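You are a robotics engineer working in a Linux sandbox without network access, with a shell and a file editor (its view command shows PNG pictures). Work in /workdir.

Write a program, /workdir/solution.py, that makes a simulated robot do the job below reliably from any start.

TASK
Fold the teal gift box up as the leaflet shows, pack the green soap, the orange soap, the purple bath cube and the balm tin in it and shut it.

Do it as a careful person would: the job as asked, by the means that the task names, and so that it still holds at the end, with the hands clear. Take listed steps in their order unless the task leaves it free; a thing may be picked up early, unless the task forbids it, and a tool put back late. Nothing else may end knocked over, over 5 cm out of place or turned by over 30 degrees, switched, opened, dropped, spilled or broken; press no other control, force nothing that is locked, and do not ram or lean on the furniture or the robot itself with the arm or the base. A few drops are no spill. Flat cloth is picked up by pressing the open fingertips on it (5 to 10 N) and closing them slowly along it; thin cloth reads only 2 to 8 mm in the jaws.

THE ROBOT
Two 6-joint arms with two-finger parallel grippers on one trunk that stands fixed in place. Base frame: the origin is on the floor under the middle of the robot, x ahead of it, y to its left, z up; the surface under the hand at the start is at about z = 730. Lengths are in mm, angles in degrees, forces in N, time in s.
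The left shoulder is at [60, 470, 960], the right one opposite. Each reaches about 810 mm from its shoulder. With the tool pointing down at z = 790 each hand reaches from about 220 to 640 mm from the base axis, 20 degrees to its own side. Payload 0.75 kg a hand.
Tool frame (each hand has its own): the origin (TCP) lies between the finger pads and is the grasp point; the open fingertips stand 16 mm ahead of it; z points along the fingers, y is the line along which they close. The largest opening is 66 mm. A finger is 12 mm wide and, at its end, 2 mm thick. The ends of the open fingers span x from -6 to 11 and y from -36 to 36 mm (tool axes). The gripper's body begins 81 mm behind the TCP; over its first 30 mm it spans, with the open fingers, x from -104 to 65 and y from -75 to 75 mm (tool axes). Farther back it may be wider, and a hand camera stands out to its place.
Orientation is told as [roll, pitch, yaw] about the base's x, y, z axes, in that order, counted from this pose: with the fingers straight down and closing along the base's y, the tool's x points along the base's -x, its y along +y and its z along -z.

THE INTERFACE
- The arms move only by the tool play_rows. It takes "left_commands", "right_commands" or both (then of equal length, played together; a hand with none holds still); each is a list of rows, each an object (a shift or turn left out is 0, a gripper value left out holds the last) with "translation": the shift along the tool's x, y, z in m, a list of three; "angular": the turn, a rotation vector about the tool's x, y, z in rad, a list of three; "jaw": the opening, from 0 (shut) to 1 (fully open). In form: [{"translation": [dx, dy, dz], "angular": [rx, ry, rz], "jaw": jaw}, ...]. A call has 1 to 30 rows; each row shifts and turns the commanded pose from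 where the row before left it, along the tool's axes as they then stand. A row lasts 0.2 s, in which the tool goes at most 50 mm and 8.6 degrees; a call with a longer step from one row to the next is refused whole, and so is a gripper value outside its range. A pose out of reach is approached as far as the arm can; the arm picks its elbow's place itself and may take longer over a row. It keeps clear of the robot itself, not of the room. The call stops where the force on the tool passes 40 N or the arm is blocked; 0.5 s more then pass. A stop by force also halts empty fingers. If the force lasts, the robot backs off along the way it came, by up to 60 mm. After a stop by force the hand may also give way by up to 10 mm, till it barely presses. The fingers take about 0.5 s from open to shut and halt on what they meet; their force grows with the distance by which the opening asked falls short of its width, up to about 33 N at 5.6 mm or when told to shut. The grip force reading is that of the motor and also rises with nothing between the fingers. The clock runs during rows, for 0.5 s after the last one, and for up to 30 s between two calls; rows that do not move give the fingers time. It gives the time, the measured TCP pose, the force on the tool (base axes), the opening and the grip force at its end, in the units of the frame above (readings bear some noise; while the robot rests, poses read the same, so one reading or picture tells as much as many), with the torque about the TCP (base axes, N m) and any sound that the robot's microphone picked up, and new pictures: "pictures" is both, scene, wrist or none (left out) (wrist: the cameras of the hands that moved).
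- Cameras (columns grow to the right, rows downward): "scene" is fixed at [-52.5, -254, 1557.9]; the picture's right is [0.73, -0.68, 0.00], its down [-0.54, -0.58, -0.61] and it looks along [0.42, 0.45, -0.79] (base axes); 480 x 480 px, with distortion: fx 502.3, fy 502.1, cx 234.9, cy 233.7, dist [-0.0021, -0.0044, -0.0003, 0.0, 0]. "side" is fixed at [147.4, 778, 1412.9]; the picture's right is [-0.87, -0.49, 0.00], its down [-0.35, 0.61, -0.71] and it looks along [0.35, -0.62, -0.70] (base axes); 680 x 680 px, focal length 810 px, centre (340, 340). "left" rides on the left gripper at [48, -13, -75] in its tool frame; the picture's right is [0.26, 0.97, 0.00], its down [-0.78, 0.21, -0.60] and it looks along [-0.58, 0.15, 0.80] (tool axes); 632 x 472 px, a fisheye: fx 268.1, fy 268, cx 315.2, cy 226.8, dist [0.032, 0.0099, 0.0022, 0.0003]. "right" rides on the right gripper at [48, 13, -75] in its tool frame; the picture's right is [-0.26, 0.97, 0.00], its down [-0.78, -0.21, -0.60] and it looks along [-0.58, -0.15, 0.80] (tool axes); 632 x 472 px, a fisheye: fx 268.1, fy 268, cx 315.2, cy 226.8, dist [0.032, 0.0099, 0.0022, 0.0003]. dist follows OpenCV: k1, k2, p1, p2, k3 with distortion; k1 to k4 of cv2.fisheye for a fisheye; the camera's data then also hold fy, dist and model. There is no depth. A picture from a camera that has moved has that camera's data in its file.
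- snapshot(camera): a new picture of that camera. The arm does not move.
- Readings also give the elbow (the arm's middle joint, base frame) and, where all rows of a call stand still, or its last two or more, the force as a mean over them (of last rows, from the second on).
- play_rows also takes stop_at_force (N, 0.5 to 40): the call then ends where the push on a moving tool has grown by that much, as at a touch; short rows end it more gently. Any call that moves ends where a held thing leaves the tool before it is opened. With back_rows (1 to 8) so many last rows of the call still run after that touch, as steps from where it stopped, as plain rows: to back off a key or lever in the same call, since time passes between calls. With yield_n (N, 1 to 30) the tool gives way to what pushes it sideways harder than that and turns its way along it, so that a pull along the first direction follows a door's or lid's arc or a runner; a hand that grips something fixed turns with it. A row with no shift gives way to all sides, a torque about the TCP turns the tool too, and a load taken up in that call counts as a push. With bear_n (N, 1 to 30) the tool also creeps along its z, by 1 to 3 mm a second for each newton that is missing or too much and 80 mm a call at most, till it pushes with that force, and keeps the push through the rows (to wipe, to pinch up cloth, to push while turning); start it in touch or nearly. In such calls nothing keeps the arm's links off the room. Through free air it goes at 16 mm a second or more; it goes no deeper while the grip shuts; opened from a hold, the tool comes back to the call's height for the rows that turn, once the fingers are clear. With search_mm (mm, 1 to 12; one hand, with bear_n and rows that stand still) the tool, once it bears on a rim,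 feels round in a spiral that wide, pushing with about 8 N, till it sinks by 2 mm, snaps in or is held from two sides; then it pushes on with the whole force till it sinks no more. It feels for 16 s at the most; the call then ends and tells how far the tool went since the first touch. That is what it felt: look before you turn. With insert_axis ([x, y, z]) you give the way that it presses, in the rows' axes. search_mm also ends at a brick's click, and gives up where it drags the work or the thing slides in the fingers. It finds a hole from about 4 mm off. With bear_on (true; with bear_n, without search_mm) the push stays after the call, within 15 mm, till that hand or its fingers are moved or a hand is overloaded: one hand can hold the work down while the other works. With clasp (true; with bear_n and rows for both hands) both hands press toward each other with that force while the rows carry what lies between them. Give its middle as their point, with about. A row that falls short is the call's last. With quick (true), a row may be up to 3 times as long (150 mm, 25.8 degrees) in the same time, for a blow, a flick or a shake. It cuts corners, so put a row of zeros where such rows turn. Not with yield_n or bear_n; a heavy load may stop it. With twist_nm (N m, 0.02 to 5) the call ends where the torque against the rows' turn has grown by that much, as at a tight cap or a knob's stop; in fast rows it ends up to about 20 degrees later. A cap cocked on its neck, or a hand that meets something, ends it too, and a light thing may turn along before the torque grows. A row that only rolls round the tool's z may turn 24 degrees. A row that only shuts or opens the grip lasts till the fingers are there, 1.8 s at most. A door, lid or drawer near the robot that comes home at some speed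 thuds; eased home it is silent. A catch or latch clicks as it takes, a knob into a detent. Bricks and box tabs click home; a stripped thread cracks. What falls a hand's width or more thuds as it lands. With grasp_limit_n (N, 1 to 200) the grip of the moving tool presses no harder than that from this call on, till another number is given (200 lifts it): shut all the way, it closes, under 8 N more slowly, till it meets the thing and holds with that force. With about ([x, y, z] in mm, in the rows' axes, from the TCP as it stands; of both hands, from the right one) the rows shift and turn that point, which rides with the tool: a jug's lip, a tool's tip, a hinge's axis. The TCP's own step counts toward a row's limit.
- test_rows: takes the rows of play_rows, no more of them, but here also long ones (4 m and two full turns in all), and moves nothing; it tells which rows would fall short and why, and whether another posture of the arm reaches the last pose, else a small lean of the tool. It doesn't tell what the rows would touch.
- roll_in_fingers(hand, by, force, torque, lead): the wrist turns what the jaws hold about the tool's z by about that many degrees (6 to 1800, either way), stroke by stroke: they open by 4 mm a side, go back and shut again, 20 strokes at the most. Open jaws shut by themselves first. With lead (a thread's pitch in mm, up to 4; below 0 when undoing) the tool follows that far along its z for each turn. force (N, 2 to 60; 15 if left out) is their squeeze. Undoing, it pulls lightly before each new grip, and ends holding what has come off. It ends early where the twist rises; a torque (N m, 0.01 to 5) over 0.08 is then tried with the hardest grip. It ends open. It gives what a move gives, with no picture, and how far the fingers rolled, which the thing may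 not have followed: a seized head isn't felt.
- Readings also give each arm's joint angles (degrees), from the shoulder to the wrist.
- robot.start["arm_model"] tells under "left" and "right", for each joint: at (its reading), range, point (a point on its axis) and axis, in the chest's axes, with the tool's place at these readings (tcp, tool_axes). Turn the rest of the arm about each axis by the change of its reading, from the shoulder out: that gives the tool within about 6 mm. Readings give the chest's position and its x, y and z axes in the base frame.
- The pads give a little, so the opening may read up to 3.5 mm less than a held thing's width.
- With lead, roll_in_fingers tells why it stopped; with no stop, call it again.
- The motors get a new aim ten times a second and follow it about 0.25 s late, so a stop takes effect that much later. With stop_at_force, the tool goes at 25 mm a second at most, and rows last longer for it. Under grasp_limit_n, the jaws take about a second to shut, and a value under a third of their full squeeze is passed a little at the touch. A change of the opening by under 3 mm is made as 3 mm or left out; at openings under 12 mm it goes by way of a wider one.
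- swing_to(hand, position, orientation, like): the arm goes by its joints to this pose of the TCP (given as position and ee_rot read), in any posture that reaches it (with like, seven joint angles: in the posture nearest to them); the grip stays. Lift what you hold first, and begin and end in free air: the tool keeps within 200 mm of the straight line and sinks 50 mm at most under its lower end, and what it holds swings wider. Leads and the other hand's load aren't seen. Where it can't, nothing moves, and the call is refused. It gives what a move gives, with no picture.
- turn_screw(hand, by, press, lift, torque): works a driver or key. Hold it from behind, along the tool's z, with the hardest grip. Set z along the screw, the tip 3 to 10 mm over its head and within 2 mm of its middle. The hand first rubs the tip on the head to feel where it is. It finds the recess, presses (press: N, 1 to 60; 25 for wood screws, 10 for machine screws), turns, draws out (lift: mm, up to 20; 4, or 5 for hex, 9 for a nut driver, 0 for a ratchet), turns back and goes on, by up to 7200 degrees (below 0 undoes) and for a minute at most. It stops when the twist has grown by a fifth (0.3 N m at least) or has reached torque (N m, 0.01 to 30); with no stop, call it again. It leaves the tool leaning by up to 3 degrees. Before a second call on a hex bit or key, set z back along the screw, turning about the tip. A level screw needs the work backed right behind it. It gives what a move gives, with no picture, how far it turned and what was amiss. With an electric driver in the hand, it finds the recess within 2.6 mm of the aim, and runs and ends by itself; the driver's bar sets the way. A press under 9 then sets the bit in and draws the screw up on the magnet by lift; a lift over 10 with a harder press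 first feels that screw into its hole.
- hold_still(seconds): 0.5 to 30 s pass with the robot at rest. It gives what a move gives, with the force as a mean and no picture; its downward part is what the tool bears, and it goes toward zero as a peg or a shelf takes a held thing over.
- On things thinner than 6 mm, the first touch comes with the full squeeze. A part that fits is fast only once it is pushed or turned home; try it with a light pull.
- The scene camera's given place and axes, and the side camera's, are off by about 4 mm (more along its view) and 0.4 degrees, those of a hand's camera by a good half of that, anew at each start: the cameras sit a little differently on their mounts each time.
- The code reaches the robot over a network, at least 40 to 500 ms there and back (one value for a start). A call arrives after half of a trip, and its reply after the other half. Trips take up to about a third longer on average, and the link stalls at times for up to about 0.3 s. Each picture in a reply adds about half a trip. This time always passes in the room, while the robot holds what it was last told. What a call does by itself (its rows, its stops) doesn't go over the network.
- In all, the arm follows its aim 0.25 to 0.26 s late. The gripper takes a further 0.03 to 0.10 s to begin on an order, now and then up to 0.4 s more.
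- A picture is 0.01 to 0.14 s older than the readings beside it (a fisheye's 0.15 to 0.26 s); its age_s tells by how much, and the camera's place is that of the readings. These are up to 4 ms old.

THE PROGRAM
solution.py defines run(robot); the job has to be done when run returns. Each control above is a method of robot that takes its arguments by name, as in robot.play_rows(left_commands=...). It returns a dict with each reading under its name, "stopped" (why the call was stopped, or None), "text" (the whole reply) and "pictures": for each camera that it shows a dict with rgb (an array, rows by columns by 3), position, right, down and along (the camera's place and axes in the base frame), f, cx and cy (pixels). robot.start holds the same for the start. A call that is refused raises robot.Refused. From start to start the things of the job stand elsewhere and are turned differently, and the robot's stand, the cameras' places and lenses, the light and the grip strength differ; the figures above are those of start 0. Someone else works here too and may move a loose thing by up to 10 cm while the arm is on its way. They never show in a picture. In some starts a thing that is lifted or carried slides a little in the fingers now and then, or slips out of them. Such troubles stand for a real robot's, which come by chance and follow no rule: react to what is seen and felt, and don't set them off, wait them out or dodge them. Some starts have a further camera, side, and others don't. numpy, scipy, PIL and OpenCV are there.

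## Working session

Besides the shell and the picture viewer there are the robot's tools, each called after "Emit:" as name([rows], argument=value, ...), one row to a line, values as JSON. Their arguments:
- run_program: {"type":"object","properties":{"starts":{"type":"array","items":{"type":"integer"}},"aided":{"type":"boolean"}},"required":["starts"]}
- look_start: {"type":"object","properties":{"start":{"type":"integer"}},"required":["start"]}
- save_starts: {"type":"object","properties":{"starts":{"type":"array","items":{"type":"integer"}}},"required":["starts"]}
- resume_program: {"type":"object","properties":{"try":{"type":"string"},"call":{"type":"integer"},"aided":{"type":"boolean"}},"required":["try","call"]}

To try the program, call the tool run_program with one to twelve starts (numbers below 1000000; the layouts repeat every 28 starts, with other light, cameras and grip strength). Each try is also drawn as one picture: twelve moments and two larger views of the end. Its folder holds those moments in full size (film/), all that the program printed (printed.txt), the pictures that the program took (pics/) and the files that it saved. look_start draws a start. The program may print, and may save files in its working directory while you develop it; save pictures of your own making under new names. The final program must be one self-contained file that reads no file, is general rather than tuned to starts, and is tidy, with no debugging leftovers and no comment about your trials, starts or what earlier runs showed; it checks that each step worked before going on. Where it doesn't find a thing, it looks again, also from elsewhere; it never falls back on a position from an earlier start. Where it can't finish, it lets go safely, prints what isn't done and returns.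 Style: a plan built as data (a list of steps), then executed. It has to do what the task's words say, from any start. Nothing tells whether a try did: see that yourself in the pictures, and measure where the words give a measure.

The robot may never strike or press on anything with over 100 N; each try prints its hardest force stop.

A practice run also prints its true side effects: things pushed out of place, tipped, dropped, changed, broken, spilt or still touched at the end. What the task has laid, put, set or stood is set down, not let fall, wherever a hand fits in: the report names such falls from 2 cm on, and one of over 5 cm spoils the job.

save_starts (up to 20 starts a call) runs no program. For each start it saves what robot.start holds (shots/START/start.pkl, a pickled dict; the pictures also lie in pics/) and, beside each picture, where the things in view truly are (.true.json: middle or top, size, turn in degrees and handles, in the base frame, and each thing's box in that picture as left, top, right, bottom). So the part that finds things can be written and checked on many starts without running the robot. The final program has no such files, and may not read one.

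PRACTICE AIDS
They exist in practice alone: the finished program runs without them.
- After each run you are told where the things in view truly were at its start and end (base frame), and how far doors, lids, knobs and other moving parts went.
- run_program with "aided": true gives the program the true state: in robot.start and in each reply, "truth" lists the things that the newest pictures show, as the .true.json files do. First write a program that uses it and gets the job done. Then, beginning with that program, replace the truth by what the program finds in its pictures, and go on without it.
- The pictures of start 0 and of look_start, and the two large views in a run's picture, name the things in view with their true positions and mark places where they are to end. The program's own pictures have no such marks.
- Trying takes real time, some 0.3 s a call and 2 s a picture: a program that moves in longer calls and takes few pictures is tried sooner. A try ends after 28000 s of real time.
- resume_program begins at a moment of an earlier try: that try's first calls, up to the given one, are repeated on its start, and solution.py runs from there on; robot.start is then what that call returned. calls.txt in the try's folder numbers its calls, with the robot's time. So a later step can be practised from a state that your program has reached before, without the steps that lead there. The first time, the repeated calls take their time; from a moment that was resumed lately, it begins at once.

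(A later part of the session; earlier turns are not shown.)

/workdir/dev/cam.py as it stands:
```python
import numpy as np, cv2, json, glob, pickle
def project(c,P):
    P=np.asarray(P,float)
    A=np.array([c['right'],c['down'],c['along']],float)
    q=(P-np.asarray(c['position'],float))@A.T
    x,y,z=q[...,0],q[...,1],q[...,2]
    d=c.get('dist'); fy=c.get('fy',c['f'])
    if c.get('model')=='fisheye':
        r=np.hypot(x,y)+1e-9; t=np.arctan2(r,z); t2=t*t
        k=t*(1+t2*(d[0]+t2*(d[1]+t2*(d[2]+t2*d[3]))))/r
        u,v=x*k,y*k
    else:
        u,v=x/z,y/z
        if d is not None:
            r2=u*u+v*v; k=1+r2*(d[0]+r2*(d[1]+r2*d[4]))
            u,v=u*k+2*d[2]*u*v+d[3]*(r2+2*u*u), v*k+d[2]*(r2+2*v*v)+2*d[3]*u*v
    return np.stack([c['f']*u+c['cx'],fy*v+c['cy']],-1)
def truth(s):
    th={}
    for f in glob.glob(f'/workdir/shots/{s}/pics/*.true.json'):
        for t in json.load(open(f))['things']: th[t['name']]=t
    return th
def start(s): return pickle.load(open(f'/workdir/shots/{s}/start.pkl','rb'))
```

```bash
cd /workdir; ls runs | tail -15; cat dev/lib.py dev/ed.py dev/levers.py dev/sheet.py; python3 dev/tr.py 043_5 | cut -c1-220
```

```text
040_start19
041_start0
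041_start19
042_start0
042_start19
043_start1
043_start13
043_start2
043_start25
043_start3
043_start4
043_start5
043_start6
043_start7
043_start8
"""the dev build in one namespace, for offline use"""
import sys, glob
sys.path.insert(0, '/workdir/dev')
from build import build
open('/tmp/built.py', 'w').write(build(['film=0']))
exec(compile(open('/tmp/built.py').read(), '/tmp/built.py', 'exec'), globals())
def load(path): return Loader(open(path, 'rb')).load()
def rundir(run): return sorted(glob.glob(f'/workdir/runs/{run}*'))[-1]
_files = {}
def picture_of(run, s, hide=True):
    import json
    if run not in _files: _files[run] = [(f[:-4] + 'png', json.load(open(f))) for f in sorted(glob.glob(rundir(run) + '/pics/*.json'), key=lambda f: int(f.split('/')[-1].split('_')[0])) if f.endswith(('left.json', 'right.json'))]
    name = min(_files[run], key=lambda e: norm(vec(*e[1]['position']) - s['data']['position']) + norm(vec(*e[1]['along']) - s['data']['along']) + abs(e[1].get('age_s', 0) - s['data']['age_s']))[0]
    d = dict(s['data']); d['rgb'] = cv2.imread(name)[..., ::-1]
    p = Picture(d); p.name = name
    if hide: p.hide_fingers(s['mount'], s['width'])
    return p
def parts(hand,w):
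    sy=-1 if hand=='left' else 1
    B=dict(rail=((-36,28),(-77,77),(92,128)),block=((-124,-36),(-25,25),(110,160)),stalk=((20,63),(sy*13-16,sy*13+16),(82,112)),body=((-33,33),(-33,33),(128,240)))
    for s in(1,-1):
        for h0,h1 in((0,6),(6,14),(14,24),(24,36),(36,50),(50,66),(66,92)):
            h=min((h0+h1)/2,66); B[f'f{s}_{h0}']=((-4.8-.35*h,4.8+.21*h),tuple(sorted((s*w/2,s*(w/2+2.7+.4*h)))),(h0,h1))
    return B
_clouds={}
def cloud(hand,w,gap=6):
    key=hand,round(w),gap
    if key not in _clouds:
        P=[];N=[]
        for n,b in parts(hand,round(w)).items():
            g=np.stack(np.meshgrid(*[np.linspace(a,c,int((c-a)/gap)+2) for a,c in b],indexing='ij'),-1); m=np.ones(g.shape[:3],bool); m[1:-1,1:-1,1:-1]=0
            P.append(g[m]*(1,1,-1)); N+=[n]*m.sum()
        _clouds[key]=np.vstack(P),np.array(N)
    return _clouds[key]
def hands(TL,wl,TR,wr,gap=6):
    P,N=cloud('left',wl,gap); P=apply(inverse(TR)@TL,P)*(1,1,-1); best=(1e9,)
    for n,b in parts('right',wr).items():
        b=np.array(b,float); d=np.maximum(b[:,0]-P,P-b[:,1]); d=norm(np.maximum(d,0))+np.minimum(d.max(1),0); best=min(best,(round(d.min()),str(N[d.argmin()]),n))
    return best
def angles_of(**k):
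    inv={v:n for n,v in SHORT.items()}; a=np.zeros(14)
    for s,v in k.items(): a[INDEX[inv[s]]-1]=v
    return a
def card(hand,T,w,angles,skip=(),hmin=14,gap=6):
    P,N=cloud(hand,w,gap); k=-P[:,2]>=hmin; P=apply(T,P[k]); N=N[k]; res=[(round(P[:,2].min()),str(N[P[:,2].argmin()]),'table')]
    for i,M in enumerate(placed_panels(np.eye(4),angles)):
        if SHORT[NAMES[i]] in skip: continue
        Q=apply(inverse(M),P); o=np.maximum((Q[:,:2]@BOUNDS[i,:,:2].T+BOUNDS[i,:,2]).max(1),0); d=np.hypot(o,Q[:,2]); res.append((round(d.min()),str(N[d.argmin()]),SHORT[NAMES[i]]))
    return sorted(res)[:3]
import glob
def path(k): return glob.glob(f'/workdir/src/{k}_*.py')[0] if len(k)==1 else k
def sub(f,a,b,n=1):
    f=path(f); s=open(f).read(); assert s.count(a)>=1,(f,a); assert n==0 or s.count(a)==1,('ambiguous',f,a); open(f,'w').write(s.replace(a,b))
def redo(f,name,text):
    """replace a top-level function or a method"""
    import re
    f=path(f); s=open(f).read(); m=re.search(rf'^( *)def {name}\(',s,re.M); ind=m[1]
    e=re.search(rf'\n\n+(?={ind}(def|class) |[^ \n])',s[m.end():]); end=m.end()+e.start() if e else len(s)-1
    open(f,'w').write(s[:m.start()]+text.strip('\n')+s[end:])
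import sys,glob,re
for d in sorted(sum((glob.glob(f'/workdir/runs/{r}_start*') for r in sys.argv[1:]),[])):
    L=open(d+'/trace.txt').read().splitlines(); cur=None; true={}
    def ang(l): return {k:int(t or v) for k,v,t in re.findall(r' ([a-z]+)=(-?\d+)(?:/(-?\d+))?',l)}
    for l in L:
        if '##' in l:
            if cur and cur['rows']:
                r=cur['rows']; x,y=r[0][1][:2]; p='iw' if y<-100 else 'flap' if y>215 else ('r' if x>0 else 'l')+('s' if abs(y)<60 else 'lw')
                print(d[14:].replace('start',''),cur['n'],p,ang(cur['l']).get(p,0),'->',ang(l).get(p,0),'yaw',r[0][2][1:],' | '.join(f"z{a[1][2]} F{a[3]} w{a[4]:.0f}{a[5]}" for a in r))
            cur=dict(l=l,n=l.split()[0],rows=[])
        m=re.search(r'lever:(\d+) (\d+) \[(.*?)\]\[(.*?)\] e\[(.*?)\] F\[(.*?)\] w([\d.]+)( !!)?',l)
        if m and cur:
            pos=list(map(int,m[3].split())); F=list(map(int,m[6].split()))
            if cur['rows'] and cur.get('done') or not cur['rows'] and pos[2]>12: continue
            if cur['rows'] and (F[2]<0 or float(m[7])>65 and pos[2]>20): cur['done']=1; continue
            cur['rows'].append((m[1],pos,list(map(int,m[4].split())),F[2],float(m[7]),'!' if m[8] else ''))
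import sys,glob,cv2,numpy as np,json
sys.path.insert(0,'/workdir/dev')
from cam import project
# sheet.py run cam first last [cols] [x y z half]
run=sorted(glob.glob(f'/workdir/runs/{sys.argv[1]}*'))[-1]; cams=sys.argv[2].split(','); a,b=int(sys.argv[3]),int(sys.argv[4]); cols=int(sys.argv[5]) if len(sys.argv)>5 else 4
W=1600//cols; out=[]
for f in sorted(glob.glob(run+'/pics/*.png')):
    n,c=f.split('/')[-1][:-4].split('_')
    if c not in cams or not a<=int(n)<=b: continue
    im=cv2.imread(f)
    if c in('left','right'): im=im[::-1,::-1][:,40:-40]
    elif len(sys.argv)>6:
        cd=json.load(open(f[:-4]+'.json')); P=np.array(sys.argv[6:9],float); u=project(cd,P); r=int(float(sys.argv[9])*cd['f']/np.linalg.norm(P-cd['position']))
        im=cv2.getRectSubPix(im,(2*r,int(1.6*r)),(float(u[0]),float(u[1])))
    im=cv2.resize(im,(W,int(W*.8)),interpolation=cv2.INTER_CUBIC if im.shape[1]<W else cv2.INTER_AREA); cv2.putText(im,n,(4,18),0,.6,(0,0,255),2); out.append(im)
while len(out)%cols: out.append(out[0]*0)
cv2.imwrite('/tmp/m0.png',np.vstack([np.hstack(out[i:i+cols]) for i in range(0,len(out),cols)])); print(run,len(out))
0 ## find the blank | @0 0 0
10 ## lift a side | @373 208 168
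26 ## lift a side | ls=15 @363 212 169
41 ## right side | ls=26~3 @356 213 170
72 ## right side | rs=17 ls=48/51~7 @419 238 3
87 ## right side | rs=31/29~5 ls=48/50~7 @415 238 3
102 ## left side | rs=86 ls=48/50~7 @417 239 3
116 ## three ears | ls=85/83~10 @418 241 4
130 look r acquaint_right:1191 0.57 @351 216 2 err[1.7 -0.2 0.5] MISS
134 look r acquaint_right:1191 0.55 LOST @350 216 1 err[0.9 -0.3 0.3]
136 look r hold>approach 0.45 LOST @350 216 1 err[0.9 -0.3 0.3]
175 ## the last ear | rfe=87 rbe=86/88 lbe=88 @356 211 -1
203 ## front | lfe=86~12 @360 208 -2
220 ## front | lfe=91/87 iw=5 @360 211 -2
235 ## front | @360 217 -2
250 ## front | @361 223 -2
265 ## front | @361 225 -2
280 ## front | @361 229 -3
295 ## front | iw=14/17 @362 235 -3
307 ## front | lfe=91/86 iw=23/26~3 @362 244 -3
340 ## front | fw=23/25 iw=28~3 @342 196 -0
346 FAILED Failed('the left hand is held off its place') ['fold_front:1544', 'curl:1416', 'settle']
350 ## front | @341 196 -1
365 ## front | fw=18~3 iw=75/77~3 @337 193 -2
395 look l press_tabs>approach 0.54 LOST ls=89 fw=90 wt=55 iw=125 @337 150 -2 err[2. 0. -1.6] TILT4
411 ## front | fw=51 wt=27/31~9 iw=87/81~8 @334 131 1
434 look r roll_over>approach 0.49 LOST wt=25/31~7 iw=89/81~6 @340 197 0 err[-0.7 -1.3 -0.6]
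454 look l press_tabs>approach 0.62 fw=88/90 wt=56/55 iw=125 @342 143 2 err[0.6 -6.6 0.2] TILT4
468 ## right lid wing | rs=90 wt=90 iw=90 @339 145 2
470 look l carry>pinch>approach 0.55 LOST @339 145 2 err[-0.1 -3.5 -0.4]
499 ## right lid wing | rlw=20/22~4 @425 171 3
516 ## right lid wing | rlw=85 @427 174 3
533 ## left lid wing | rlw=92 @422 173 3
549 ## left lid wing | llw=20/0~14 @420 172 3
566 look l inspect 0.98 llw=85/0~10 @420 172 3 err[-0.1 -1. -0.3] MISS
566 ## left lid wing | llw=85/0~10 @420 172 3
568 look l lever>approach 0.62 llw=84/0 @420 170 3 err[0.4 -3.3 -0.2] MISS
571 look l lever>settle 0.42 LOST llw=84/0 @420 170 3 err[0.4 -3.3 -0.2]
583 look l inspect 0.98 llw=91/0~8 @424 171 2 err[-0.7 -1. -0.5] MISS
583 ## lid flap | llw=91/0~8 @424 171 2
585 look l lever>approach 0.98 llw=91/0~8 @424 172 2 err[-1.1 -0.3 -0.6] MISS
588 look l lever>settle 1.00 llw=91/0~8 @424 172 2 err[-1.1 -0.3 -0.6] MISS
599 look l inspect 0.99 flap=7 llw=91/0~8 @429 162 2 err[-0.7 -1.1 0. ] MISS
599 ## lid flap | llw=91/0~8 @429 162 2
601 look l lever>approach 1.00 llw=91/0~8 @429 162 2 err[-1.2 -0.8 -0. ] MISS
604 look l lever>settle 1.00 llw=91/0~8 @429 162 2 err[-1. -0.9 -0. ] MISS
615 look l inspect 0.98 flap=23/26~3 llw=91/0~8 @431 150 2 err[-0.9 -1. -0.4] MISS
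615 ## lid flap | llw=91/0~8 @431 150 2
617 look l bend>pinch>approach 0.98 llw=91/0~8 @431 150 2 err[-1.4 -1.3 -0.4] MISS
620 look l bend>pinch>settle 1.00 llw=91/0~8 @431 150 2 err[-1.3 -1.1 -0.4] MISS
632 look l inspect 1.00 flap=51 llw=91/0~8 @438 141 2 err[-1.2 -1.6 -0.6] MISS
632 ## raise the back wall | llw=91/0~8 @438 141 2
634 look l carry>pinch>approach 0.47 LOST llw=91~8 @438 141 2 err[-1.2 -1.6 -0.6]
669 ## balm tin | bw=38 llw=95 @342 118 1
688 ## balm tin | @343 118 1
705 ## purple bath cube | @345 118 1
729 look l pack:1797 0.14 LOST @345 118 1 err[3.9 -21.8 5. ]
730 ## orange soap | @345 118 1
752 ## orange soap | @338 125 -1
769 ## green soap | @340 125 -1
788 ## green soap | @338 126 -1
797 FAILED Failed('a finger has landed on the green soap') ['pack:1782', 'take:1765']
801 ## green soap | @337 125 -0
811 FAILED Failed("the green soap isn't where it was") ['pack:1782', 'take:1757']
815 ## green soap | @336 125 -0
837 ## shut the lid | @339 126 -1
873 ## shut the lid | bw=50/48~5 lid=44/49~6 flap=32/26~4 @335 137 1
876 look r hold_front>hold>approach 0.70 flap=31/26 llw=95/-1 @337 138 1 err[0.6 -1.9 -0.3] MISS
906 look l shut_lid>inspect 0.00 LOST bw=48/50~12 lid=48/50~12 flap=48/22~12 llw=95/-1 @337 138 1 err[14.6 101.1 67.7]
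908 look l shut_lid>inspect 0.03 LOST bw=48/50~14 lid=48/50~14 flap=48/22~14 llw=95/-1 @337 138 1 err[14.6 101.1 67.7]
910 look l shut_lid>inspect 0.52 LOST bw=48/50~22 lid=48/50~22 flap=48/22~22 llw=95/-1 @337 138 1 err[14.6 101.1 67.7]
912 look l shut_lid>inspect 0.03 LOST bw=48/50~28 lid=48/50~28 flap=48/22~28 llw=95/-1 @337 138 1 err[14.6 101.1 67.7]
912 FAILED Failed("the box isn't found") ['shut_lid:1643', 'inspect']
914 look l inspect 0.41 LOST bw=48/50~28 lid=48/50~28 flap=48/22~28 llw=95/-1 @337 138 1 err[14.6 101.1 67.7]
916 look l inspect 0.47 LOST bw=48/50~29 lid=48/50~29 flap=48/22~29 llw=95/-1 @337 138 1 err[14.6 101.1 67.7]
918 look l inspect 0.49 LOST bw=48/50~34 lid=48/50~34 flap=48/22~34 llw=95/-1 @337 138 1 err[14.6 101.1 67.7]
920 look l inspect 0.44 LOST bw=48/50~38 lid=48/50~38 flap=48/22~38 llw=95/-1 @337 138 1 err[14.6 101.1 67.7]
920 ## end bw=48/50~38 lid=48/50~38 flap=48/22~38 llw=95/-1 @337 138 1
```

```bash
cd /workdir; python3 dev/levers.py 042 043 | cut -c1-200; python3 dev/tr.py 043_5 669 837 | cut -c1-170
```

```text
042_0 10 rs 0 -> 4 yaw [0, 90] z1 F21 w66 | z1 F19 w60 | z19 F13 w47
042_0 26 rs 4 -> 19 yaw [0, 90] z2 F26 w66 | z18 F4 w51! | z22 F18 w48
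042_0 72 ls 0 -> 3 yaw [0, -90] z0 F19 w65 | z0 F16 w58 | z18 F13 w45
042_0 88 ls 3 -> 20 yaw [1, -90] z1 F26 w65 | z18 F4 w46! | z18 F18 w46
042_19 19 rs 0 -> 11 yaw [0, -90] z0 F15 w66 | z0 F18 w59 | z18 F12 w48
042_19 35 rs 11 -> 16 yaw [0, -90] z3 F18 w66 | z18 F12 w46
042_19 50 rs 16 -> 27 yaw [0, -90] z2 F21 w66 | z19 F15 w50
042_19 92 ls 0 -> 17 yaw [0, -89] z1 F28 w65 | z1 F25 w60 | z22 F26 w56 | z19 F3 w46!
042_19 213 iw 0 -> 2 yaw [0, 0] z-1 F14 w66 | z-1 F15 w61 | z19 F8 w46
042_19 230 iw 2 -> 17 yaw [0, 0] z-1 F21 w66 | z-1 F23 w62 | z21 F13 w52 | z22 F1 w48!
042_19 246 iw 17 -> 26 yaw [0, 0] z2 F23 w66 | z21 F2 w52! | z21 F14 w51
042_19 359 rlw 0 -> 17 yaw [13, -90] z1 F13 w62 | z0 F13 w55 | z16 F10 w40
042_19 389 rlw 17 -> 32 yaw [13, -89] z2 F18 w66 | z20 F11 w48 | z21 F2 w39!
042_19 420 rlw 86 -> 93 yaw [13, -89] z2 F20 w40 | z13 F21 w38 | z6 F12 w12
042_19 435 llw 0 -> 20 yaw [0, -90] z1 F17 w62 | z0 F20 w58 | z20 F26 w52 | z17 F3 w41!
042_19 467 llw 85 -> 90 yaw [-1, 90] z2 F22 w39 | z12 F18 w37 | z5 F18 w11
042_19 485 flap 0 -> 19 yaw [1, 0] z0 F20 w61 | z0 F17 w56 | z20 F21 w50 | z17 F0 w40!
042_19 502 flap 19 -> 34 yaw [0, 0] z2 F15 w66 | z19 F21 w48 | z19 F2 w39!
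043_1 10 rs 0 -> 12 yaw [13, -90] z1 F20 w65 | z1 F20 w59 | z17 F14 w46
043_1 26 rs 12 -> 23 yaw [13, -89] z3 F21 w66 | z20 F14 w50
043_1 69 ls 0 -> 31 yaw [1, -90] z-1 F25 w65 | z0 F20 w58 | z21 F25 w55
043_13 10 ls 0 -> 10 yaw [0, 90] z0 F16 w66 | z0 F18 w60 | z19 F19 w48
043_13 26 ls 10 -> 11 yaw [0, 90] z3 F20 w65 | z19 F16 w46
043_13 41 ls 11 -> 23 yaw [0, 90] z3 F21 w66 | z22 F27 w55
043_13 53 rs 0 -> 0 yaw [0, -90] z0 F17 w66 | z0 F17 w59 | z19 F8 w46
043_13 81 rs 0 -> 0 yaw [0, -90] z0 F16 w66 | z0 F17 w58 | z20 F11 w48
043_13 97 rs 0 -> 7 yaw [0, -90] z0 F19 w66 | z0 F20 w59 | z19 F13 w47
043_13 113 rs 7 -> 14 yaw [0, -90] z1 F16 w66 | z19 F14 w48
043_13 126 rs 14 -> 23 yaw [0, -90] z2 F15 w66 | z21 F11 w50
043_13 314 iw 0 -> 5 yaw [0, 0] z0 F23 w65 | z0 F18 w62 | z18 F10 w44
043_13 330 iw 5 -> 7 yaw [0, 0] z1 F20 w66 | z19 F13 w46
043_13 345 iw 7 -> 7 yaw [0, 0] z1 F19 w66 | z17 F14 w44
043_13 360 iw 7 -> 7 yaw [1, 0] z2 F18 w66 | z18 F15 w45
043_13 375 iw 7 -> 17 yaw [0, 0] z2 F19 w66 | z21 F13 w49
043_13 389 iw 17 -> 24 yaw [0, 0] z3 F19 w66 | z21 F11 w48
043_13 581 rlw 0 -> 19 yaw [13, -90] z1 F21 w61 | z1 F18 w54 | z17 F2 w41! | z17 F13 w39
043_13 623 rlw 86 -> 91 yaw [13, -89] z2 F24 w41 | z14 F12 w38 | z7 F14 w11 | z20 F4 w66
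043_13 640 llw 0 -> 18 yaw [0, 90] z-1 F20 w61 | z-1 F16 w55 | z19 F28 w50 | z17 F3 w41!
043_13 670 llw 86 -> 90 yaw [0, 90] z2 F18 w39 | z12 F22 w37 | z4 F25 w11
043_13 685 flap 0 -> 24 yaw [0, 0] z0 F23 w61 | z0 F22 w56 | z19 F24 w48 | z19 F3 w41!
043_2 10 rs 0 -> 20 yaw [1, -90] z-1 F15 w66 | z-1 F13 w60 | z19 F3 w48! | z19 F8 w47
043_2 59 ls 0 -> 20 yaw [1, -90] z0 F17 w65 | z0 F15 w58 | z21 F23 w52
043_2 181 iw 0 -> 4 yaw [0, 0] z-1 F19 w65 | z-1 F16 w60 | z20 F9 w47
043_2 198 iw 4 -> 8 yaw [0, 0] z0 F17 w66 | z19 F13 w47
043_2 213 iw 8 -> 22 yaw [0, 0] z1 F21 w66 | z22 F14 w51
043_25 10 rs 0 -> 5 yaw [13, -90] z1 F18 w66 | z1 F15 w60 | z18 F11 w47
043_25 26 rs 5 -> 12 yaw [13, -90] z2 F17 w66 | z17 F10 w43
043_25 41 rs 12 -> 15 yaw [13, -89] z4 F20 w66 | z17 F10 w44
043_25 56 rs 15 -> 27 yaw [12, -89] z4 F20 w66 | z21 F13 w53
043_25 101 ls 0 -> 23 yaw [0, -90] z0 F19 w65 | z0 F18 w58 | z22 F25 w54 | z25 F1 w47!
043_25 231 iw 0 -> 2 yaw [0, 0] z-1 F18 w66 | z-1 F19 w62 | z19 F8 w48
043_25 248 iw 2 -> 3 yaw [1, 0] z0 F23 w66 | z18 F15 w46
043_25 263 iw 3 -> 3 yaw [1, 0] z0 F17 w66 | z18 F10 w47
043_25 278 iw 3 -> 4 yaw [1, 0] z0 F18 w66 | z18 F9 w46
043_25 293 iw 4 -> 2 yaw [1, 0] z0 F19 w66 | z18 F6 w44
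043_25 308 iw 2 -> 3 yaw [0, 0] z0 F20 w66 | z18 F8 w47
043_25 323 iw 3 -> 4 yaw [0, 0] z0 F17 w66 | z18 F8 w45
043_25 338 iw 4 -> 3 yaw [1, 0] z0 F14 w66 | z18 F10 w46
043_25 353 iw 3 -> 15 yaw [0, 0] z0 F16 w66 | z21 F10 w50
043_25 368 iw 15 -> 21 yaw [0, 0] z2 F15 w66 | z20 F10 w48
043_25 490 rlw 0 -> 18 yaw [13, -90] z2 F20 w62 | z2 F19 w55 | z16 F12 w40
043_25 519 rlw 18 -> 29 yaw [13, -89] z4 F22 w66 | z19 F13 w42
043_25 547 rlw 84 -> 92 yaw [13, -89] z3 F21 w42 | z14 F22 w38 | z7 F11 w11
043_25 563 llw 0 -> 24 yaw [-1, 90] z0 F24 w61 | z0 F20 w54 | z19 F25 w48 | z20 F1 w42!
043_25 595 llw 87 -> 90 yaw [0, 90] z2 F22 w40 | z13 F23 w38 | z5 F21 w11
043_25 610 flap 0 -> 18 yaw [0, 0] z1 F20 w61 | z0 F21 w56 | z20 F25 w50 | z17 F2 w40!
043_25 624 flap 18 -> 34 yaw [0, 0] z3 F22 w66 | z20 F22 w48 | z19 F1 w39!
043_3 21 ls 0 -> 17 yaw [0, 90] z0 F20 w65 | z0 F16 w59 | z21 F22 w54 | z19 F2 w46!
043_3 38 ls 17 -> 25 yaw [0, 90] z3 F20 w65 | z21 F24 w54
043_3 53 rs 0 -> 4 yaw [0, -90] z-2 F17 w65 | z-1 F14 w61 | z18 F10 w48
043_3 81 rs 4 -> 13 yaw [0, -91] z0 F19 w66 | z18 F11 w47
043_3 96 rs 13 -> 26 yaw [0, -90] z2 F1 w66! | z1 F13 w66 | z20 F13 w50
043_3 227 iw 0 -> 0 yaw [0, 0] z-1 F12 w66 | z-1 F10 w58 | z18 F8 w45
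043_3 244 iw 0 -> 0 yaw [0, 0] z-1 F14 w65 | z-1 F15 w59 | z18 F11 w46
043_3 260 iw 0 -> 4 yaw [0, 0] z0 F18 w65 | z-1 F15 w59 | z18 F9 w48
043_3 276 iw 4 -> 19 yaw [0, 0] z-1 F21 w66 | z20 F14 w52
043_3 288 iw 19 -> 26 yaw [0, 0] z2 F16 w66 | z20 F12 w52
043_3 396 rlw 0 -> 17 yaw [13, -90] z1 F16 w62 | z1 F14 w55 | z16 F11 w42
043_3 423 rlw 17 -> 29 yaw [13, -89] z3 F19 w66 | z18 F13 w43
043_3 453 rlw 85 -> 91 yaw [13, -89] z2 F19 w40 | z13 F23 w39 | z6 F12 w11 | z20 F4 w66
043_3 470 llw 0 -> 5 yaw [-1, 90] z-1 F14 w61 | z-1 F10 w54 | z15 F12 w39
043_3 498 llw 5 -> 5 yaw [0, 90] z2 F15 w45 | z12 F19 w37 | z1 F9 w0
043_3 515 flap 0 -> 22 yaw [1, 0] z0 F21 w61 | z-1 F23 w56 | z17 F17 w45
043_4 10 ls 0 -> 18 yaw [0, -90] z0 F17 w66 | z0 F16 w58 | z22 F23 w55 | z20 F0 w46!
043_4 27 rs 0 -> 8 yaw [0, -90] z0 F21 w65 | z0 F20 w61 | z19 F16 w48
043_4 55 rs 8 -> 17 yaw [0, -90] z2 F20 w66 | z18 F16 w47
043_4 70 rs 17 -> 27 yaw [0, -90] z2 F18 w66 | z20 F15 w52
043_4 218 iw 0 -> 1 yaw [0, 0] z-1 F15 w66 | z-1 F17 w61 | z18 F8 w46
043_4 235 iw 1 -> 18 yaw [0, 0] z0 F19 w65 | z0 F19 w62 | z20 F13 w51
043_4 251 iw 18 -> 28 yaw [0, 0] z2 F21 w66 | z21 F13 w53 | z21 F0 w52!
043_4 415 rlw 0 -> 8 yaw [13, -90] z0 F20 w62 | z1 F19 w57 | z17 F14 w42
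043_4 447 rlw 8 -> 10 yaw [13, -89] z3 F18 w66 | z17 F14 w39
043_4 462 rlw 10 -> 28 yaw [13, -89] z3 F16 w66 | z19 F13 w43
043_4 491 llw 0 -> 23 yaw [0, -90] z0 F12 w62 | z-1 F10 w54 | z18 F22 w46 | z23 F1 w42!
043_4 523 llw 87 -> 92 yaw [0, 90] z1 F24 w39 | z12 F24 w37 | z4 F26 w11
043_4 538 flap 0 -> 19 yaw [0, 0] z0 F14 w61 | z0 F16 w55 | z19 F20 w49 | z18 F0 w41!
043_5 10 ls 0 -> 15 yaw [0, 90] z0 F20 w64 | z0 F18 w58 | z18 F10 w46
043_5 26 ls 15 -> 26 yaw [0, 90] z2 F20 w66 | z20 F14 w50
043_5 41 rs 0 -> 17 yaw [0, -90] z-1 F16 w65 | z-1 F18 w60 | z18 F0 w46! | z17 F10 w46
043_5 72 rs 17 -> 29 yaw [0, -90] z2 F16 w66 | z20 F10 w52
043_5 203 iw 0 -> 5 yaw [0, 0] z0 F18 w65 | z0 F16 w61 | z18 F11 w48
043_5 220 iw 5 -> 6 yaw [0, 0] z1 F16 w66 | z17 F9 w44
043_5 235 iw 6 -> 6 yaw [1, 0] z1 F15 w66 | z17 F9 w45
043_5 250 iw 6 -> 7 yaw [1, 0] z1 F15 w66 | z18 F8 w47
043_5 265 iw 7 -> 8 yaw [0, 0] z1 F18 w66 | z16 F9 w43
043_5 280 iw 8 -> 17 yaw [0, 0] z1 F19 w66 | z19 F13 w50
043_5 295 iw 17 -> 26 yaw [0, 0] z2 F25 w66 | z19 F14 w48
043_5 468 rlw 0 -> 22 yaw [12, -90] z0 F22 w61 | z0 F20 w55 | z18 F16 w44
043_5 516 rlw 85 -> 92 yaw [12, -89] z2 F20 w41 | z13 F20 w38 | z5 F12 w11
043_5 533 llw 0 -> 0 yaw [0, 90] z0 F22 w61 | z0 F18 w55 | z16 F16 w40
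043_5 566 llw 0 -> 0 yaw [0, 90] z2 F20 w40 | z12 F21 w38 | z1 F11 w0
043_5 583 flap 0 -> 7 yaw [1, 0] z0 F17 w61 | z0 F18 w53 | z15 F10 w39
043_5 599 flap 7 -> 26 yaw [1, 0] z1 F14 w66 | z19 F13 w47 | z17 F1 w44!
043_8 22 ls 0 -> 22 yaw [0, 90] z0 F27 w66 | z1 F24 w60 | z22 F18 w52 | z20 F5 w47!
043_8 36 rs 0 -> 16 yaw [0, -90] z-1 F17 w66 | z-1 F17 w61 | z21 F11 w53
043_8 68 rs 16 -> 31 yaw [0, -90] z2 F18 w66 | z21 F12 w54
043_8 205 iw 0 -> 14 yaw [0, 0] z-1 F16 w66 | z-1 F15 w60 | z20 F11 w53 | z18 F2 w46!
043_8 223 iw 14 -> 24 yaw [0, 0] z1 F21 w66 | z20 F14 w49 | z24 F0 w44!
669 look l raise_back>inspect 0.97 bw=38 @342 118 1 moved[0.3 2.1 0.4] err[0. -2.8 0.1]
669 ## pack the balm tin | @342 118 1
670 L park>tr 11 [-5 315 200][0 0 -1] e[1 3 0] F[0 -1 4] w66.0
673 R locate>hover>tr 23 [102 -332 171][0 0 -1] e[1 0 2] F[-11 -8 -3] w66.0
675 R take>tr 10 [115 -313 69][0 -16 29] e[1 3 1] F[3 2 4] w66.0
677 R take:1760 1 [114 -316 53][0 -16 29] e[0 1 0] F[1 1 3] w51.0
678 R take>settle 4 [114 -317 33][0 -15 29] e[-1 1 0] F[3 3 5] w51.0
679 R take:1762 10 [115 -317 7][0 -16 29] e[0 1 5] F[-7 -5 9] w51.0
680 R take:1767 2 [112 -318 8][0 -15 28] e[-2 -1 -3] F[10 7 -5] w51.0
681 R take:1768 6 [111 -317 8][0 -15 29] e[-3 0 -2] F[7 6 0] w36.0
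682 R travel:821 15 [-34 -16 69][0 -15 90] e[-3 1 -1] F[-5 -10 2] w36.0
683 R pack:1790 7 [-35 -16 26][0 -15 90] e[-4 1 -2] F[1 4 4] w36.0
684 R pack:1792 9 [-32 -17 4][0 -15 90] e[-1 0 0] F[-10 -17 5] w36.0
685 R release 2 [-31 -14 4][0 -16 90] e[0 2 1] F[-4 -10 4] w47.9
686 R pack:1794 5 [-31 -19 60][0 -14 90] e[0 -3 -10] F[1 1 -5] w47.9
687 R release 2 [-31 -20 62][0 -14 90] e[0 -3 -8] F[-3 -3 -5] w66.0
688 look r pack:1797 0.79 @343 118 1 moved[0.7 -0.6 0.1] err[0.7 -1.3 0.2]
688 ## pack the balm tin | @343 118 1
689 R park>tr 17 [-41 -405 201][0 0 -1] e[1 1 1] F[9 6 0] w66.0
690 L take>tr 21 [-32 -15 66][1 1 -91] e[0 2 -1] F[1 -2 4] w66.0
692 L take:1760 1 [-30 -13 50][0 1 -91] e[0 4 -2] F[-5 7 3] w51.0
693 L take>settle 5 [-28 -15 24][1 1 -91] e[2 3 -1] F[1 -1 4] w51.0
694 L take>settle 3 [-30 -16 23][0 1 -91] e[0 2 -1] F[-4 5 2] w51.0
695 L take>settle 3 [-29 -16 23][0 1 -91] e[1 2 -2] F[-5 10 3] w51.0
696 L take>settle 3 [-29 -16 23][0 1 -91] e[1 2 -2] F[-5 8 2] w51.0
697 L take:1762 8 [-29 -20 5][0 0 -91] e[1 -2 2] F[-2 4 4] w51.0
698 L take:1768 6 [-30 -19 4][0 0 -91] e[0 -2 1] F[-3 5 4] w36.0
699 L travel:821 8 [32 36 66][0 1 -91] e[1 4 -2] F[0 1 2] w36.0
700 L pack:1790 7 [34 35 27][1 1 -91] e[3 3 0] F[1 -2 4] w36.0
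701 L pack:1792 9 [33 34 4][0 1 -90] e[2 2 2] F[-3 3 9] w36.0
702 L release 2 [32 34 1][0 1 -90] e[1 2 0] F[0 0 3] w47.9
703 L pack:1794 5 [31 35 63][0 1 -90] e[0 3 -6] F[-1 0 -6] w47.9
704 L release 2 [31 35 64][0 1 -90] e[0 3 -5] F[3 -1 -6] w66.0
705 look l pack:1797 0.85 @345 118 1 moved[2.2 0.5 -0.3] err[2.9 -0.8 -0. ]
705 ## pack the purple bath cube | @345 118 1
706 L park>tr 21 [-8 317 200][0 0 -1] e[2 5 1] F[-1 -1 4] w66.0
709 R locate>hover>tr 8 [3 -263 169][0 0 -1] e[-2 3 0] F[-9 -10 -2] w66.0
711 R park>tr 8 [-41 -407 203][0 0 -1] e[1 1 4] F[7 7 1] w66.0
712 L take>tr 29 [11 -252 66][-1 30 106] e[0 1 -3] F[1 -4 4] w66.0
714 L take:1760 1 [13 -255 51][-1 30 106] e[1 1 -3] F[-3 6 4] w50.0
715 L take>settle 5 [14 -255 32][-1 30 107] e[2 1 -2] F[-4 8 4] w50.0
716 L take>settle 3 [12 -257 31][0 30 107] e[0 0 -3] F[0 0 3] w50.0
717 L take>settle 3 [12 -256 30][0 30 107] e[0 0 -4] F[3 -6 1] w50.0
718 L take>settle 3 [12 -256 29][0 30 107] e[0 1 -4] F[2 -2 0] w50.0
719 L take:1762 10 [13 -256 9][0 31 107] e[1 0 6] F[-6 12 8] w50.0
720 L take:1767 2 [12 -253 10][0 30 107] e[0 4 -2] F[6 -13 -4] w50.0
721 L take:1768 6 [11 -252 9][0 30 107] e[-1 4 -2] F[7 -17 -1] w35.4
722 L travel:821 30 [-28 39 68][1 31 -90] e[3 3 -3] F[6 -11 -5] w35.4
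723 L travel:821 2 [-28 40 68][1 31 -90] e[3 4 -3] F[5 -10 -5] w35.4
724 L pack:1790 7 [-27 39 30][2 31 -89] e[4 3 1] F[-2 4 4] w35.4
725 L pack:1792 9 [-29 38 5][1 31 -90] e[2 1 1] F[-4 9 5] w35.4
726 L release 2 [-28 37 4][1 31 -90] e[3 1 0] F[-4 6 4] w47.3
727 L pack:1794 5 [-33 38 66][-1 31 -90] e[-2 1 -6] F[0 2 -6] w47.3
728 L release 2 [-32 36 68][-1 31 -90] e[-1 0 -4] F[4 -8 -5] w66.0
729 look l pack:1797 0.14 LOST @345 118 1 moved[0. 0. 0.] err[3.9 -21.8 5. ]
730 ## pack the orange soap | @345 118 1
731 L park>tr 22 [-10 311 199][-1 0 0] e[0 -1 0] F[0 0 5] w66.0
734 R locate>hover>tr 12 [80 -216 169][0 0 -1] e[2 0 0] F[-13 -14 -3] w66.0
736 R take>tr 16 [89 -242 70][0 -21 -82] e[-2 1 1] F[4 4 3] w66.0
738 R take:1760 1 [94 -238 53][0 -22 -82] e[-1 2 0] F[-13 -15 2] w46.9
739 R take>settle 4 [93 -239 33][0 -21 -82] e[-2 2 0] F[1 1 4] w46.9
740 R take>settle 3 [93 -240 32][0 -21 -82] e[-1 0 -1] F[-3 -3 3] w46.9
741 R take>settle 3 [94 -242 31][0 -22 -82] e[-1 -1 -2] F[-9 -10 2] w46.9
742 R take>settle 3 [94 -242 31][0 -22 -82] e[-1 -2 -2] F[-13 -15 1] w46.9
743 R take:1762 10 [98 -238 8][0 -21 -82] e[3 3 5] F[-7 -6 3] w46.9
744 R take:1767 2 [95 -241 8][0 -22 -81] e[0 -1 -3] F[14 16 -7] w46.9
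745 R take:1768 6 [94 -241 8][0 -22 -81] e[-1 -1 -3] F[14 16 0] w32.3
746 R travel:821 30 [-34 -11 65][0 -21 90] e[-3 -4 -6] F[-6 -10 2] w32.3
747 R pack:1790 7 [-33 -7 28][0 -21 90] e[-2 0 0] F[2 6 3] w32.3
748 R pack:1792 9 [-30 -4 11][0 -22 90] e[1 3 8] F[-9 -18 10] w32.3
749 R release 2 [-28 -3 11][0 -22 90] e[3 5 8] F[-9 -16 6] w44.5
750 R pack:1794 5 [-30 -9 61][0 -20 90] e[1 -2 -10] F[6 11 -5] w44.5
751 R release 2 [-28 -8 63][0 -21 90] e[3 0 -7] F[9 17 -4] w66.0
752 look r pack:1797 0.59 @338 125 -1 moved[-6.9 6.6 -1.7] err[1. -2.2 0.3]
752 ## pack the orange soap | @338 125 -1
753 R park>tr 17 [-24 -412 202][0 0 1] e[-1 2 3] F[8 6 -1] w66.0
754 L take>tr 21 [-25 -4 70][0 0 -89] e[-2 1 3] F[0 -1 5] w66.0
756 L take:1760 1 [-24 -13 50][0 1 -92] e[-2 4 -1] F[-6 9 3] w46.9
757 L take>settle 5 [-22 -14 24][0 1 -92] e[-1 3 0] F[-2 4 3] w46.9
758 L take>settle 3 [-23 -13 22][0 1 -92] e[-1 3 -3] F[-6 9 2] w46.9
759 L take>settle 3 [-23 -14 22][0 1 -92] e[-1 3 -3] F[-7 9 2] w46.9
760 L take>settle 3 [-24 -14 22][0 1 -93] e[-2 3 -2] F[-6 8 2] w46.9
761 L take:1762 8 [-23 -15 2][0 1 -93] e[-1 2 -1] F[-6 8 4] w46.9
762 L take:1768 6 [-21 -16 2][0 1 -93] e[0 1 -1] F[-3 7 3] w32.3
763 L travel:821 8 [28 -6 65][0 2 -90] e[-3 4 -4] F[-8 9 2] w32.3
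764 L pack:1790 7 [31 -9 26][0 1 -90] e[0 1 -1] F[2 -1 4] w32.3
765 L pack:1792 9 [30 -9 2][0 1 -90] e[-1 2 0] F[-5 5 7] w32.3
766 L release 2 [31 -9 2][0 1 -90] e[0 1 0] F[0 0 4] w44.5
767 L pack:1794 5 [30 -7 66][0 1 -90] e[-1 3 -2] F[0 1 -6] w44.5
768 L release 2 [30 -8 69][0 1 -90] e[-1 2 0] F[2 -1 -6] w66.0
769 look l pack:1797 0.88 @340 125 -1 moved[1.6 0. 0.1] err[2.6 -2.2 0.4]
769 ## pack the green soap | @340 125 -1
770 L park>tr 21 [-12 305 200][-1 0 1] e[1 0 1] F[1 0 5] w66.0
773 R locate>hover>tr 7 [29 -346 170][0 0 1] e[-2 2 0] F[-8 -7 0] w66.0
775 R take>tr 17 [43 -350 70][0 -21 -71] e[-1 0 1] F[2 3 4] w66.0
777 R take:1760 1 [45 -348 53][0 -21 -71] e[-2 0 0] F[-7 -9 3] w46.9
778 R take>settle 5 [46 -347 34][0 -21 -71] e[-1 0 1] F[1 1 3] w46.9
779 R take:1762 10 [46 -347 7][0 -22 -71] e[-1 0 4] F[-7 -9 10] w47.3
780 R take:1767 2 [45 -347 9][0 -21 -71] e[-2 0 -2] F[5 6 -6] w46.9
781 R take:1768 6 [45 -346 10][0 -21 -71] e[-2 1 -1] F[5 5 0] w32.3
782 R travel:821 29 [-32 -9 66][0 -21 90] e[-1 -1 -5] F[-5 -13 2] w32.3
783 R pack:1790 7 [-32 -9 25][0 -21 90] e[-1 -1 -3] F[2 3 4] w32.3
784 R pack:1792 9 [-29 -2 16][0 -23 90] e[2 6 12] F[-8 -19 13] w32.3
785 R release 2 [-30 -5 4][0 -22 90] e[1 2 1] F[-9 -18 5] w44.5
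786 R pack:1794 5 [-31 -9 62][0 -21 90] e[0 -1 -9] F[0 -3 -6] w44.5
787 R release 2 [-31 -8 65][0 -21 90] e[0 0 -5] F[0 -1 -5] w66.0
788 look r pack:1797 0.64 @338 126 -1 moved[-1.2 1. -0.3] err[1.4 -1.1 0.1]
788 ## pack the green soap | @338 126 -1
789 R park>tr 17 [-23 -413 205][0 -1 1] e[-1 3 5] F[8 7 -1] w66.0
790 L take>tr 30 [-15 21 69][0 2 -158] e[2 3 1] F[1 -1 4] w66.0
792 L take:1760 7 [-22 13 49][0 1 -119] e[0 5 -2] F[-6 9 2] w46.9
793 L take>settle 5 [-21 11 24][0 1 -119] e[1 3 -1] F[0 -1 4] w46.9
794 L take>settle 3 [-22 10 23][0 1 -119] e[0 2 -2] F[-1 3 3] w46.9
795 L take>settle 3 [-23 11 23][0 1 -119] e[-1 3 -2] F[-6 7 3] w46.9
796 L take>settle 3 [-23 11 23][0 1 -119] e[-1 3 -2] F[-5 8 1] w46.9
797 L take:1762 8 [-20 8 20][0 1 -119] e[2 0 17] F[-9 13 32] w49.3
797 FAILED Failed('a finger has landed on the green soap') ['pack:1782', 'take:1765']
798 L let_go:1832 3 [-18 4 19][1 0 -119] e[3 -4 0] F[-8 13 22] w66.0
799 L let_go>withdraw 8 [-24 6 140][0 0 -120] e[-3 -2 -20] F[0 0 -6] w66.0
800 L inspect>hover>tr 21 [44 29 175][1 1 1] e[-4 -1 -24] F[-9 9 -2] w66.0
801 look l inspect 0.79 @337 125 -0 moved[-1.3 -1.1 0.5] err[0.1 -2.2 0.6]
801 ## pack the green soap | @337 125 -0
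802 L park>tr 12 [-9 306 180][0 0 0] e[0 1 -18] F[0 0 4] w66.0
805 R locate>hover>tr 14 [68 -148 165][0 1 1] e[-3 2 -4] F[-14 -20 -4] w66.0
807 R locate>hover>tr 13 [21 -372 172][1 0 1] e[-3 3 3] F[9 8 0] w66.0
809 R park>tr 6 [-25 -413 202][1 0 1] e[-1 1 2] F[7 6 0] w66.0
810 L take>tr 22 [84 -25 46][0 -1 67] e[0 2 -21] F[2 -2 4] w66.0
811 FAILED Failed("the green soap isn't where it was") ['pack:1782', 'take:1757']
812 L let_go:1832 3 [83 -25 45][0 -1 67] e[0 2 0] F[-3 3 1] w66.0
813 L let_go>withdraw 7 [80 -25 148][1 -1 66] e[-4 3 -11] F[0 0 -4] w66.0
814 L inspect>hover>tr 14 [47 30 194][1 1 0] e[-1 -1 -6] F[8 -9 -2] w66.0
815 look l inspect 0.82 @336 125 -0 moved[-0.7 -0.2 0.1] err[-0.6 -2.3 0.7]
815 ## pack the green soap | @336 125 -0
816 L park>tr 12 [-8 309 199][0 0 0] e[0 3 0] F[-1 -1 4] w66.0
819 R locate>hover>tr 15 [-29 -87 167][0 0 0] e[-1 -1 -2] F[-10 -23 -4] w66.0
821 R park>tr 15 [-25 -414 203][1 0 1] e[-1 1 4] F[8 7 1] w66.0
822 L take>tr 21 [-34 -9 63][0 1 -87] e[0 4 -4] F[1 -2 4] w66.0
824 L take:1760 1 [-33 -7 47][0 2 -87] e[-2 7 -5] F[-5 7 4] w46.9
825 L take>settle 5 [-32 -9 22][0 1 -87] e[0 4 -2] F[-1 -1 5] w46.9
826 L take>settle 3 [-33 -9 22][0 1 -87] e[-1 4 -3] F[-6 7 3] w46.9
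827 L take>settle 3 [-33 -10 22][0 1 -87] e[-1 3 -3] F[-4 6 1] w46.9
828 L take>settle 3 [-33 -10 22][0 1 -87] e[-1 3 -3] F[-5 6 2] w46.9
829 L take:1762 8 [-32 -13 5][0 1 -87] e[0 0 2] F[-5 6 3] w46.9
830 L take:1768 6 [-31 -15 4][0 0 -87] e[1 -1 2] F[-4 6 4] w32.3
831 L travel:821 7 [-30 -6 65][0 1 -90] e[1 4 -4] F[0 -1 3] w32.3
832 L pack:1790 7 [-30 -7 25][0 1 -90] e[1 4 -2] F[1 -2 4] w32.3
833 L pack:1792 9 [-30 -11 7][0 1 -90] e[1 0 5] F[-5 7 14] w32.6
834 L release 2 [-31 -9 1][0 1 -90] e[0 1 -1] F[-4 5 8] w44.2
835 L pack:1794 5 [-32 -8 65][0 1 -90] e[-1 2 -4] F[2 -2 -7] w44.5
836 L release 2 [-31 -8 65][0 1 -90] e[0 2 -3] F[3 -1 -7] w66.0
837 look l pack:1797 0.85 @339 126 -1 moved[2.9 1.2 -0.5] err[2.3 -1.2 0.2]
837 ## shut the lid | @339 126 -1
```

```bash
cd /workdir; ls runs/043_start5 | head -70 | tr '\n' ' '; echo; sed -n 690,694p runs/043_start5/calls.txt | cut -c1-600; cat runs/043_start5/printed.txt | head -20; cat dev/mock.py
```

```text
calls.txt film film.png pics printed.txt seen.pkl solution.py state_0.pkl state_10.pkl state_102.pkl state_116.pkl state_175.pkl state_203.pkl state_220.pkl state_235.pkl state_250.pkl state_26.pkl state_265.pkl state_280.pkl state_295.pkl state_307.pkl state_340.pkl state_350.pkl state_365.pkl state_41.pkl state_411.pkl state_468.pkl state_499.pkl state_516.pkl state_533.pkl state_549.pkl state_566.pkl state_583.pkl state_599.pkl state_615.pkl state_632.pkl state_669.pkl state_688.pkl state_705.pkl state_72.pkl state_730.pkl state_752.pkl state_769.pkl state_788.pkl state_801.pkl state_815.pkl state_837.pkl state_87.pkl state_873.pkl state_920.pkl trace.txt 
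690 1312.2 s play_rows
691 1312.6 s snapshot
692 1314.2 s play_rows
693 1315.8 s play_rows
694 1317.0 s play_rows
roll the front wall over and lock it: the left hand is held off its place
pack the green soap: a finger has landed on the green soap
pack the green soap: the green soap isn't where it was
shut the lid: the box isn't found
shut the lid: the box isn't found
Not done: shut the lid
"""kinematic stand-in for crash tests: python3 dev/mock.py [-c] START..."""
import sys; sys.path.insert(0,'/workdir/dev')
exec(open('/workdir/dev/lib.py').read())
from cam import start, truth
CHECK='-c' in sys.argv
class Mock:
    class Refused(Exception): pass
    def __init__(s,n):
        s.start=start(n); s.truth=truth(n); s.t=0; s.near={}; s.packs=[]
        s.arm={h:Arm(h,s.start) for h in HANDS}; s.T={h:a.reading@inverse(TIP) for h,a in s.arm.items()}; s.q={h:a.q for h,a in s.arm.items()}; s.w={h:66. for h in HANDS}
    def reply(s):
        l={'stopped':None,'time':s.t,'text':'','pictures':{}}
        for h in HANDS:
            T=s.T[h]; q=np.zeros(7); q[JOINTS]=s.q[h]
            l.update({h+'_position':T[:3,3],h+'_ee_rot':Rotation.from_matrix(T[:3,:3]@DOWN[:3,:3]).as_euler('xyz',degrees=True),h+'_joint angles':q,h+'_width':s.w[h],h+'_grip_force':0,h+'_torque':[0,0,0],h+'_contact_force':[0,0,0]})
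        return l
    def play_rows(s,**k):
        st=[]; f=sys._getframe()
        while f: st.append(f); f=f.f_back
        names=[f.f_code.co_name for f in st]; g=[f for f in st if f.f_code.co_name=='call'][0].f_locals['self']
        for h in HANDS:
            rows=k.get(h+'_commands') or []; assert len(rows)<=30
            for r in rows:
                t=np.array(r.get('translation',(0,0,0)))*1000; a=np.degrees(r.get('angular',(0,0,0))); assert norm(t)<=50 and norm(a)<=8.6
                s.T[h]=s.T[h]@shift(*t)@turn(a); s.q[h],e=s.arm[h].chain.solve(s.T[h]@TIP,s.q[h]); s.t+=.2
                if 'jaw' in r:
                    s.w[h]=r['jaw']*66
                    if r['jaw']==0 and h==RIGHT and 'roll_over' in names: s.w[h]=6
                    if r['jaw']==0 and 'pack' in names: s.w[h]=st[names.index('pack')].f_locals['held']-1
                    if 'pack' in names and 'release' in names and r['jaw']<1:
                        v=st[names.index('pack')].f_locals; P=g.world.box()@shift(*v['slot'],0)@v['setting']@inverse(v['grip']); s.truth[v['item']]=dict(centre=P[:3,3],yaw=np.degrees(np.arctan2(P[1,0],P[0,0])))
                        s.packs.append(f"{h[0]}{np.degrees(np.arccos(-v['grip'][2,2])):.0f}"+('x' if v['held']>40 else '')+('>' if v['slot']!=SLOTS[v['item']] else ''))
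                if CHECK:
                    tips={n:s.T[n]@TIP for n in HANDS}; out=[]
                    if norm(tips[LEFT][:3,3]-tips[RIGHT][:3,3])<330: out.append(hands(tips[LEFT],s.w[LEFT],tips[RIGHT],s.w[RIGHT],12))
                    if tips[h][2,3]<TABLE+230 and g.clearance is not None: out+=card(h,inverse(g.world.box())@tips[h],s.w[h],g.world.x[ANGLES],hmin=0 if 'travel' in names else 45,gap=12)[:1]
                    for o in out:
                        if o[0]<(12 if 'travel' in names or o[2] not in list(SHORT.values())+['table'] else 4):
                            key=(h[0],'>'.join(n for n in names[::-1] if n not in PLUMBING|{'play_rows','<module>'})[-45:],o[2]); s.near[key]=min(s.near.get(key,(99,)),o[:2])
        s.t+=.6; l=s.reply()
        if 'press_tabs' in names and LEFT+'_commands' in k and g.arms[LEFT].push[2]<-15: l['heard']='click, click'
        return l
    def hold_still(s,seconds): s.t+=seconds; return s.reply()
    def snapshot(s,camera):
        d=dict(s.start['pictures'][camera]); s.t+=.7
        if camera in HANDS:
            C=s.T[camera]@TIP@s.arm[camera].given_mount; d.update(position=C[:3,3],right=C[:3,0],down=C[:3,1],along=C[:3,2],rgb=d['rgb']*0)
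        return {'pictures':{camera:d},'time':s.t}
def observe(w,hand,*a):
    w.looks[hand]+=1
    for n in NAMES[1:]: w.expect(n,w.angle(n),.5)
    w.cov[BOX,BOX]=np.eye(3); return 1.
STIFFNESS=STIFFNESS*1e6; LEADS=LEADS*0; World.observe=observe; time.sleep=lambda t:0
def fit_item(views,item,near,floor,reach=30):
    t=m.truth[item]; return (1.,vec(*t['centre'][:2],t['yaw']))
def g_end(tr): return tr[-2].split('@')[-1]
if __name__=='__main__':
  for n in [int(a) for a in sys.argv[1:] if a[0]!='-']:
    os.makedirs(f'/tmp/mock/{n}',exist_ok=True); os.chdir(f'/tmp/mock/{n}'); m=Mock(n); t0=time.time(); print(n,end=' ')
    Dev.save=Dev.dump=lambda s:0
    run(m); tr=open('trace.txt').read().split('\n'); print('   t',round(m.t),'cpu',round(time.time()-t0),'strokes',sum('##' in l for l in tr),'carries',sum('carry' in l and 'release' in l for l in tr),*m.packs,'@',g_end(tr),flush=True)
    for l in tr:
        if 'FAILED' in l: print('   ',l[:230])
    for k,v in m.near.items(): print('    near',k,v)
```

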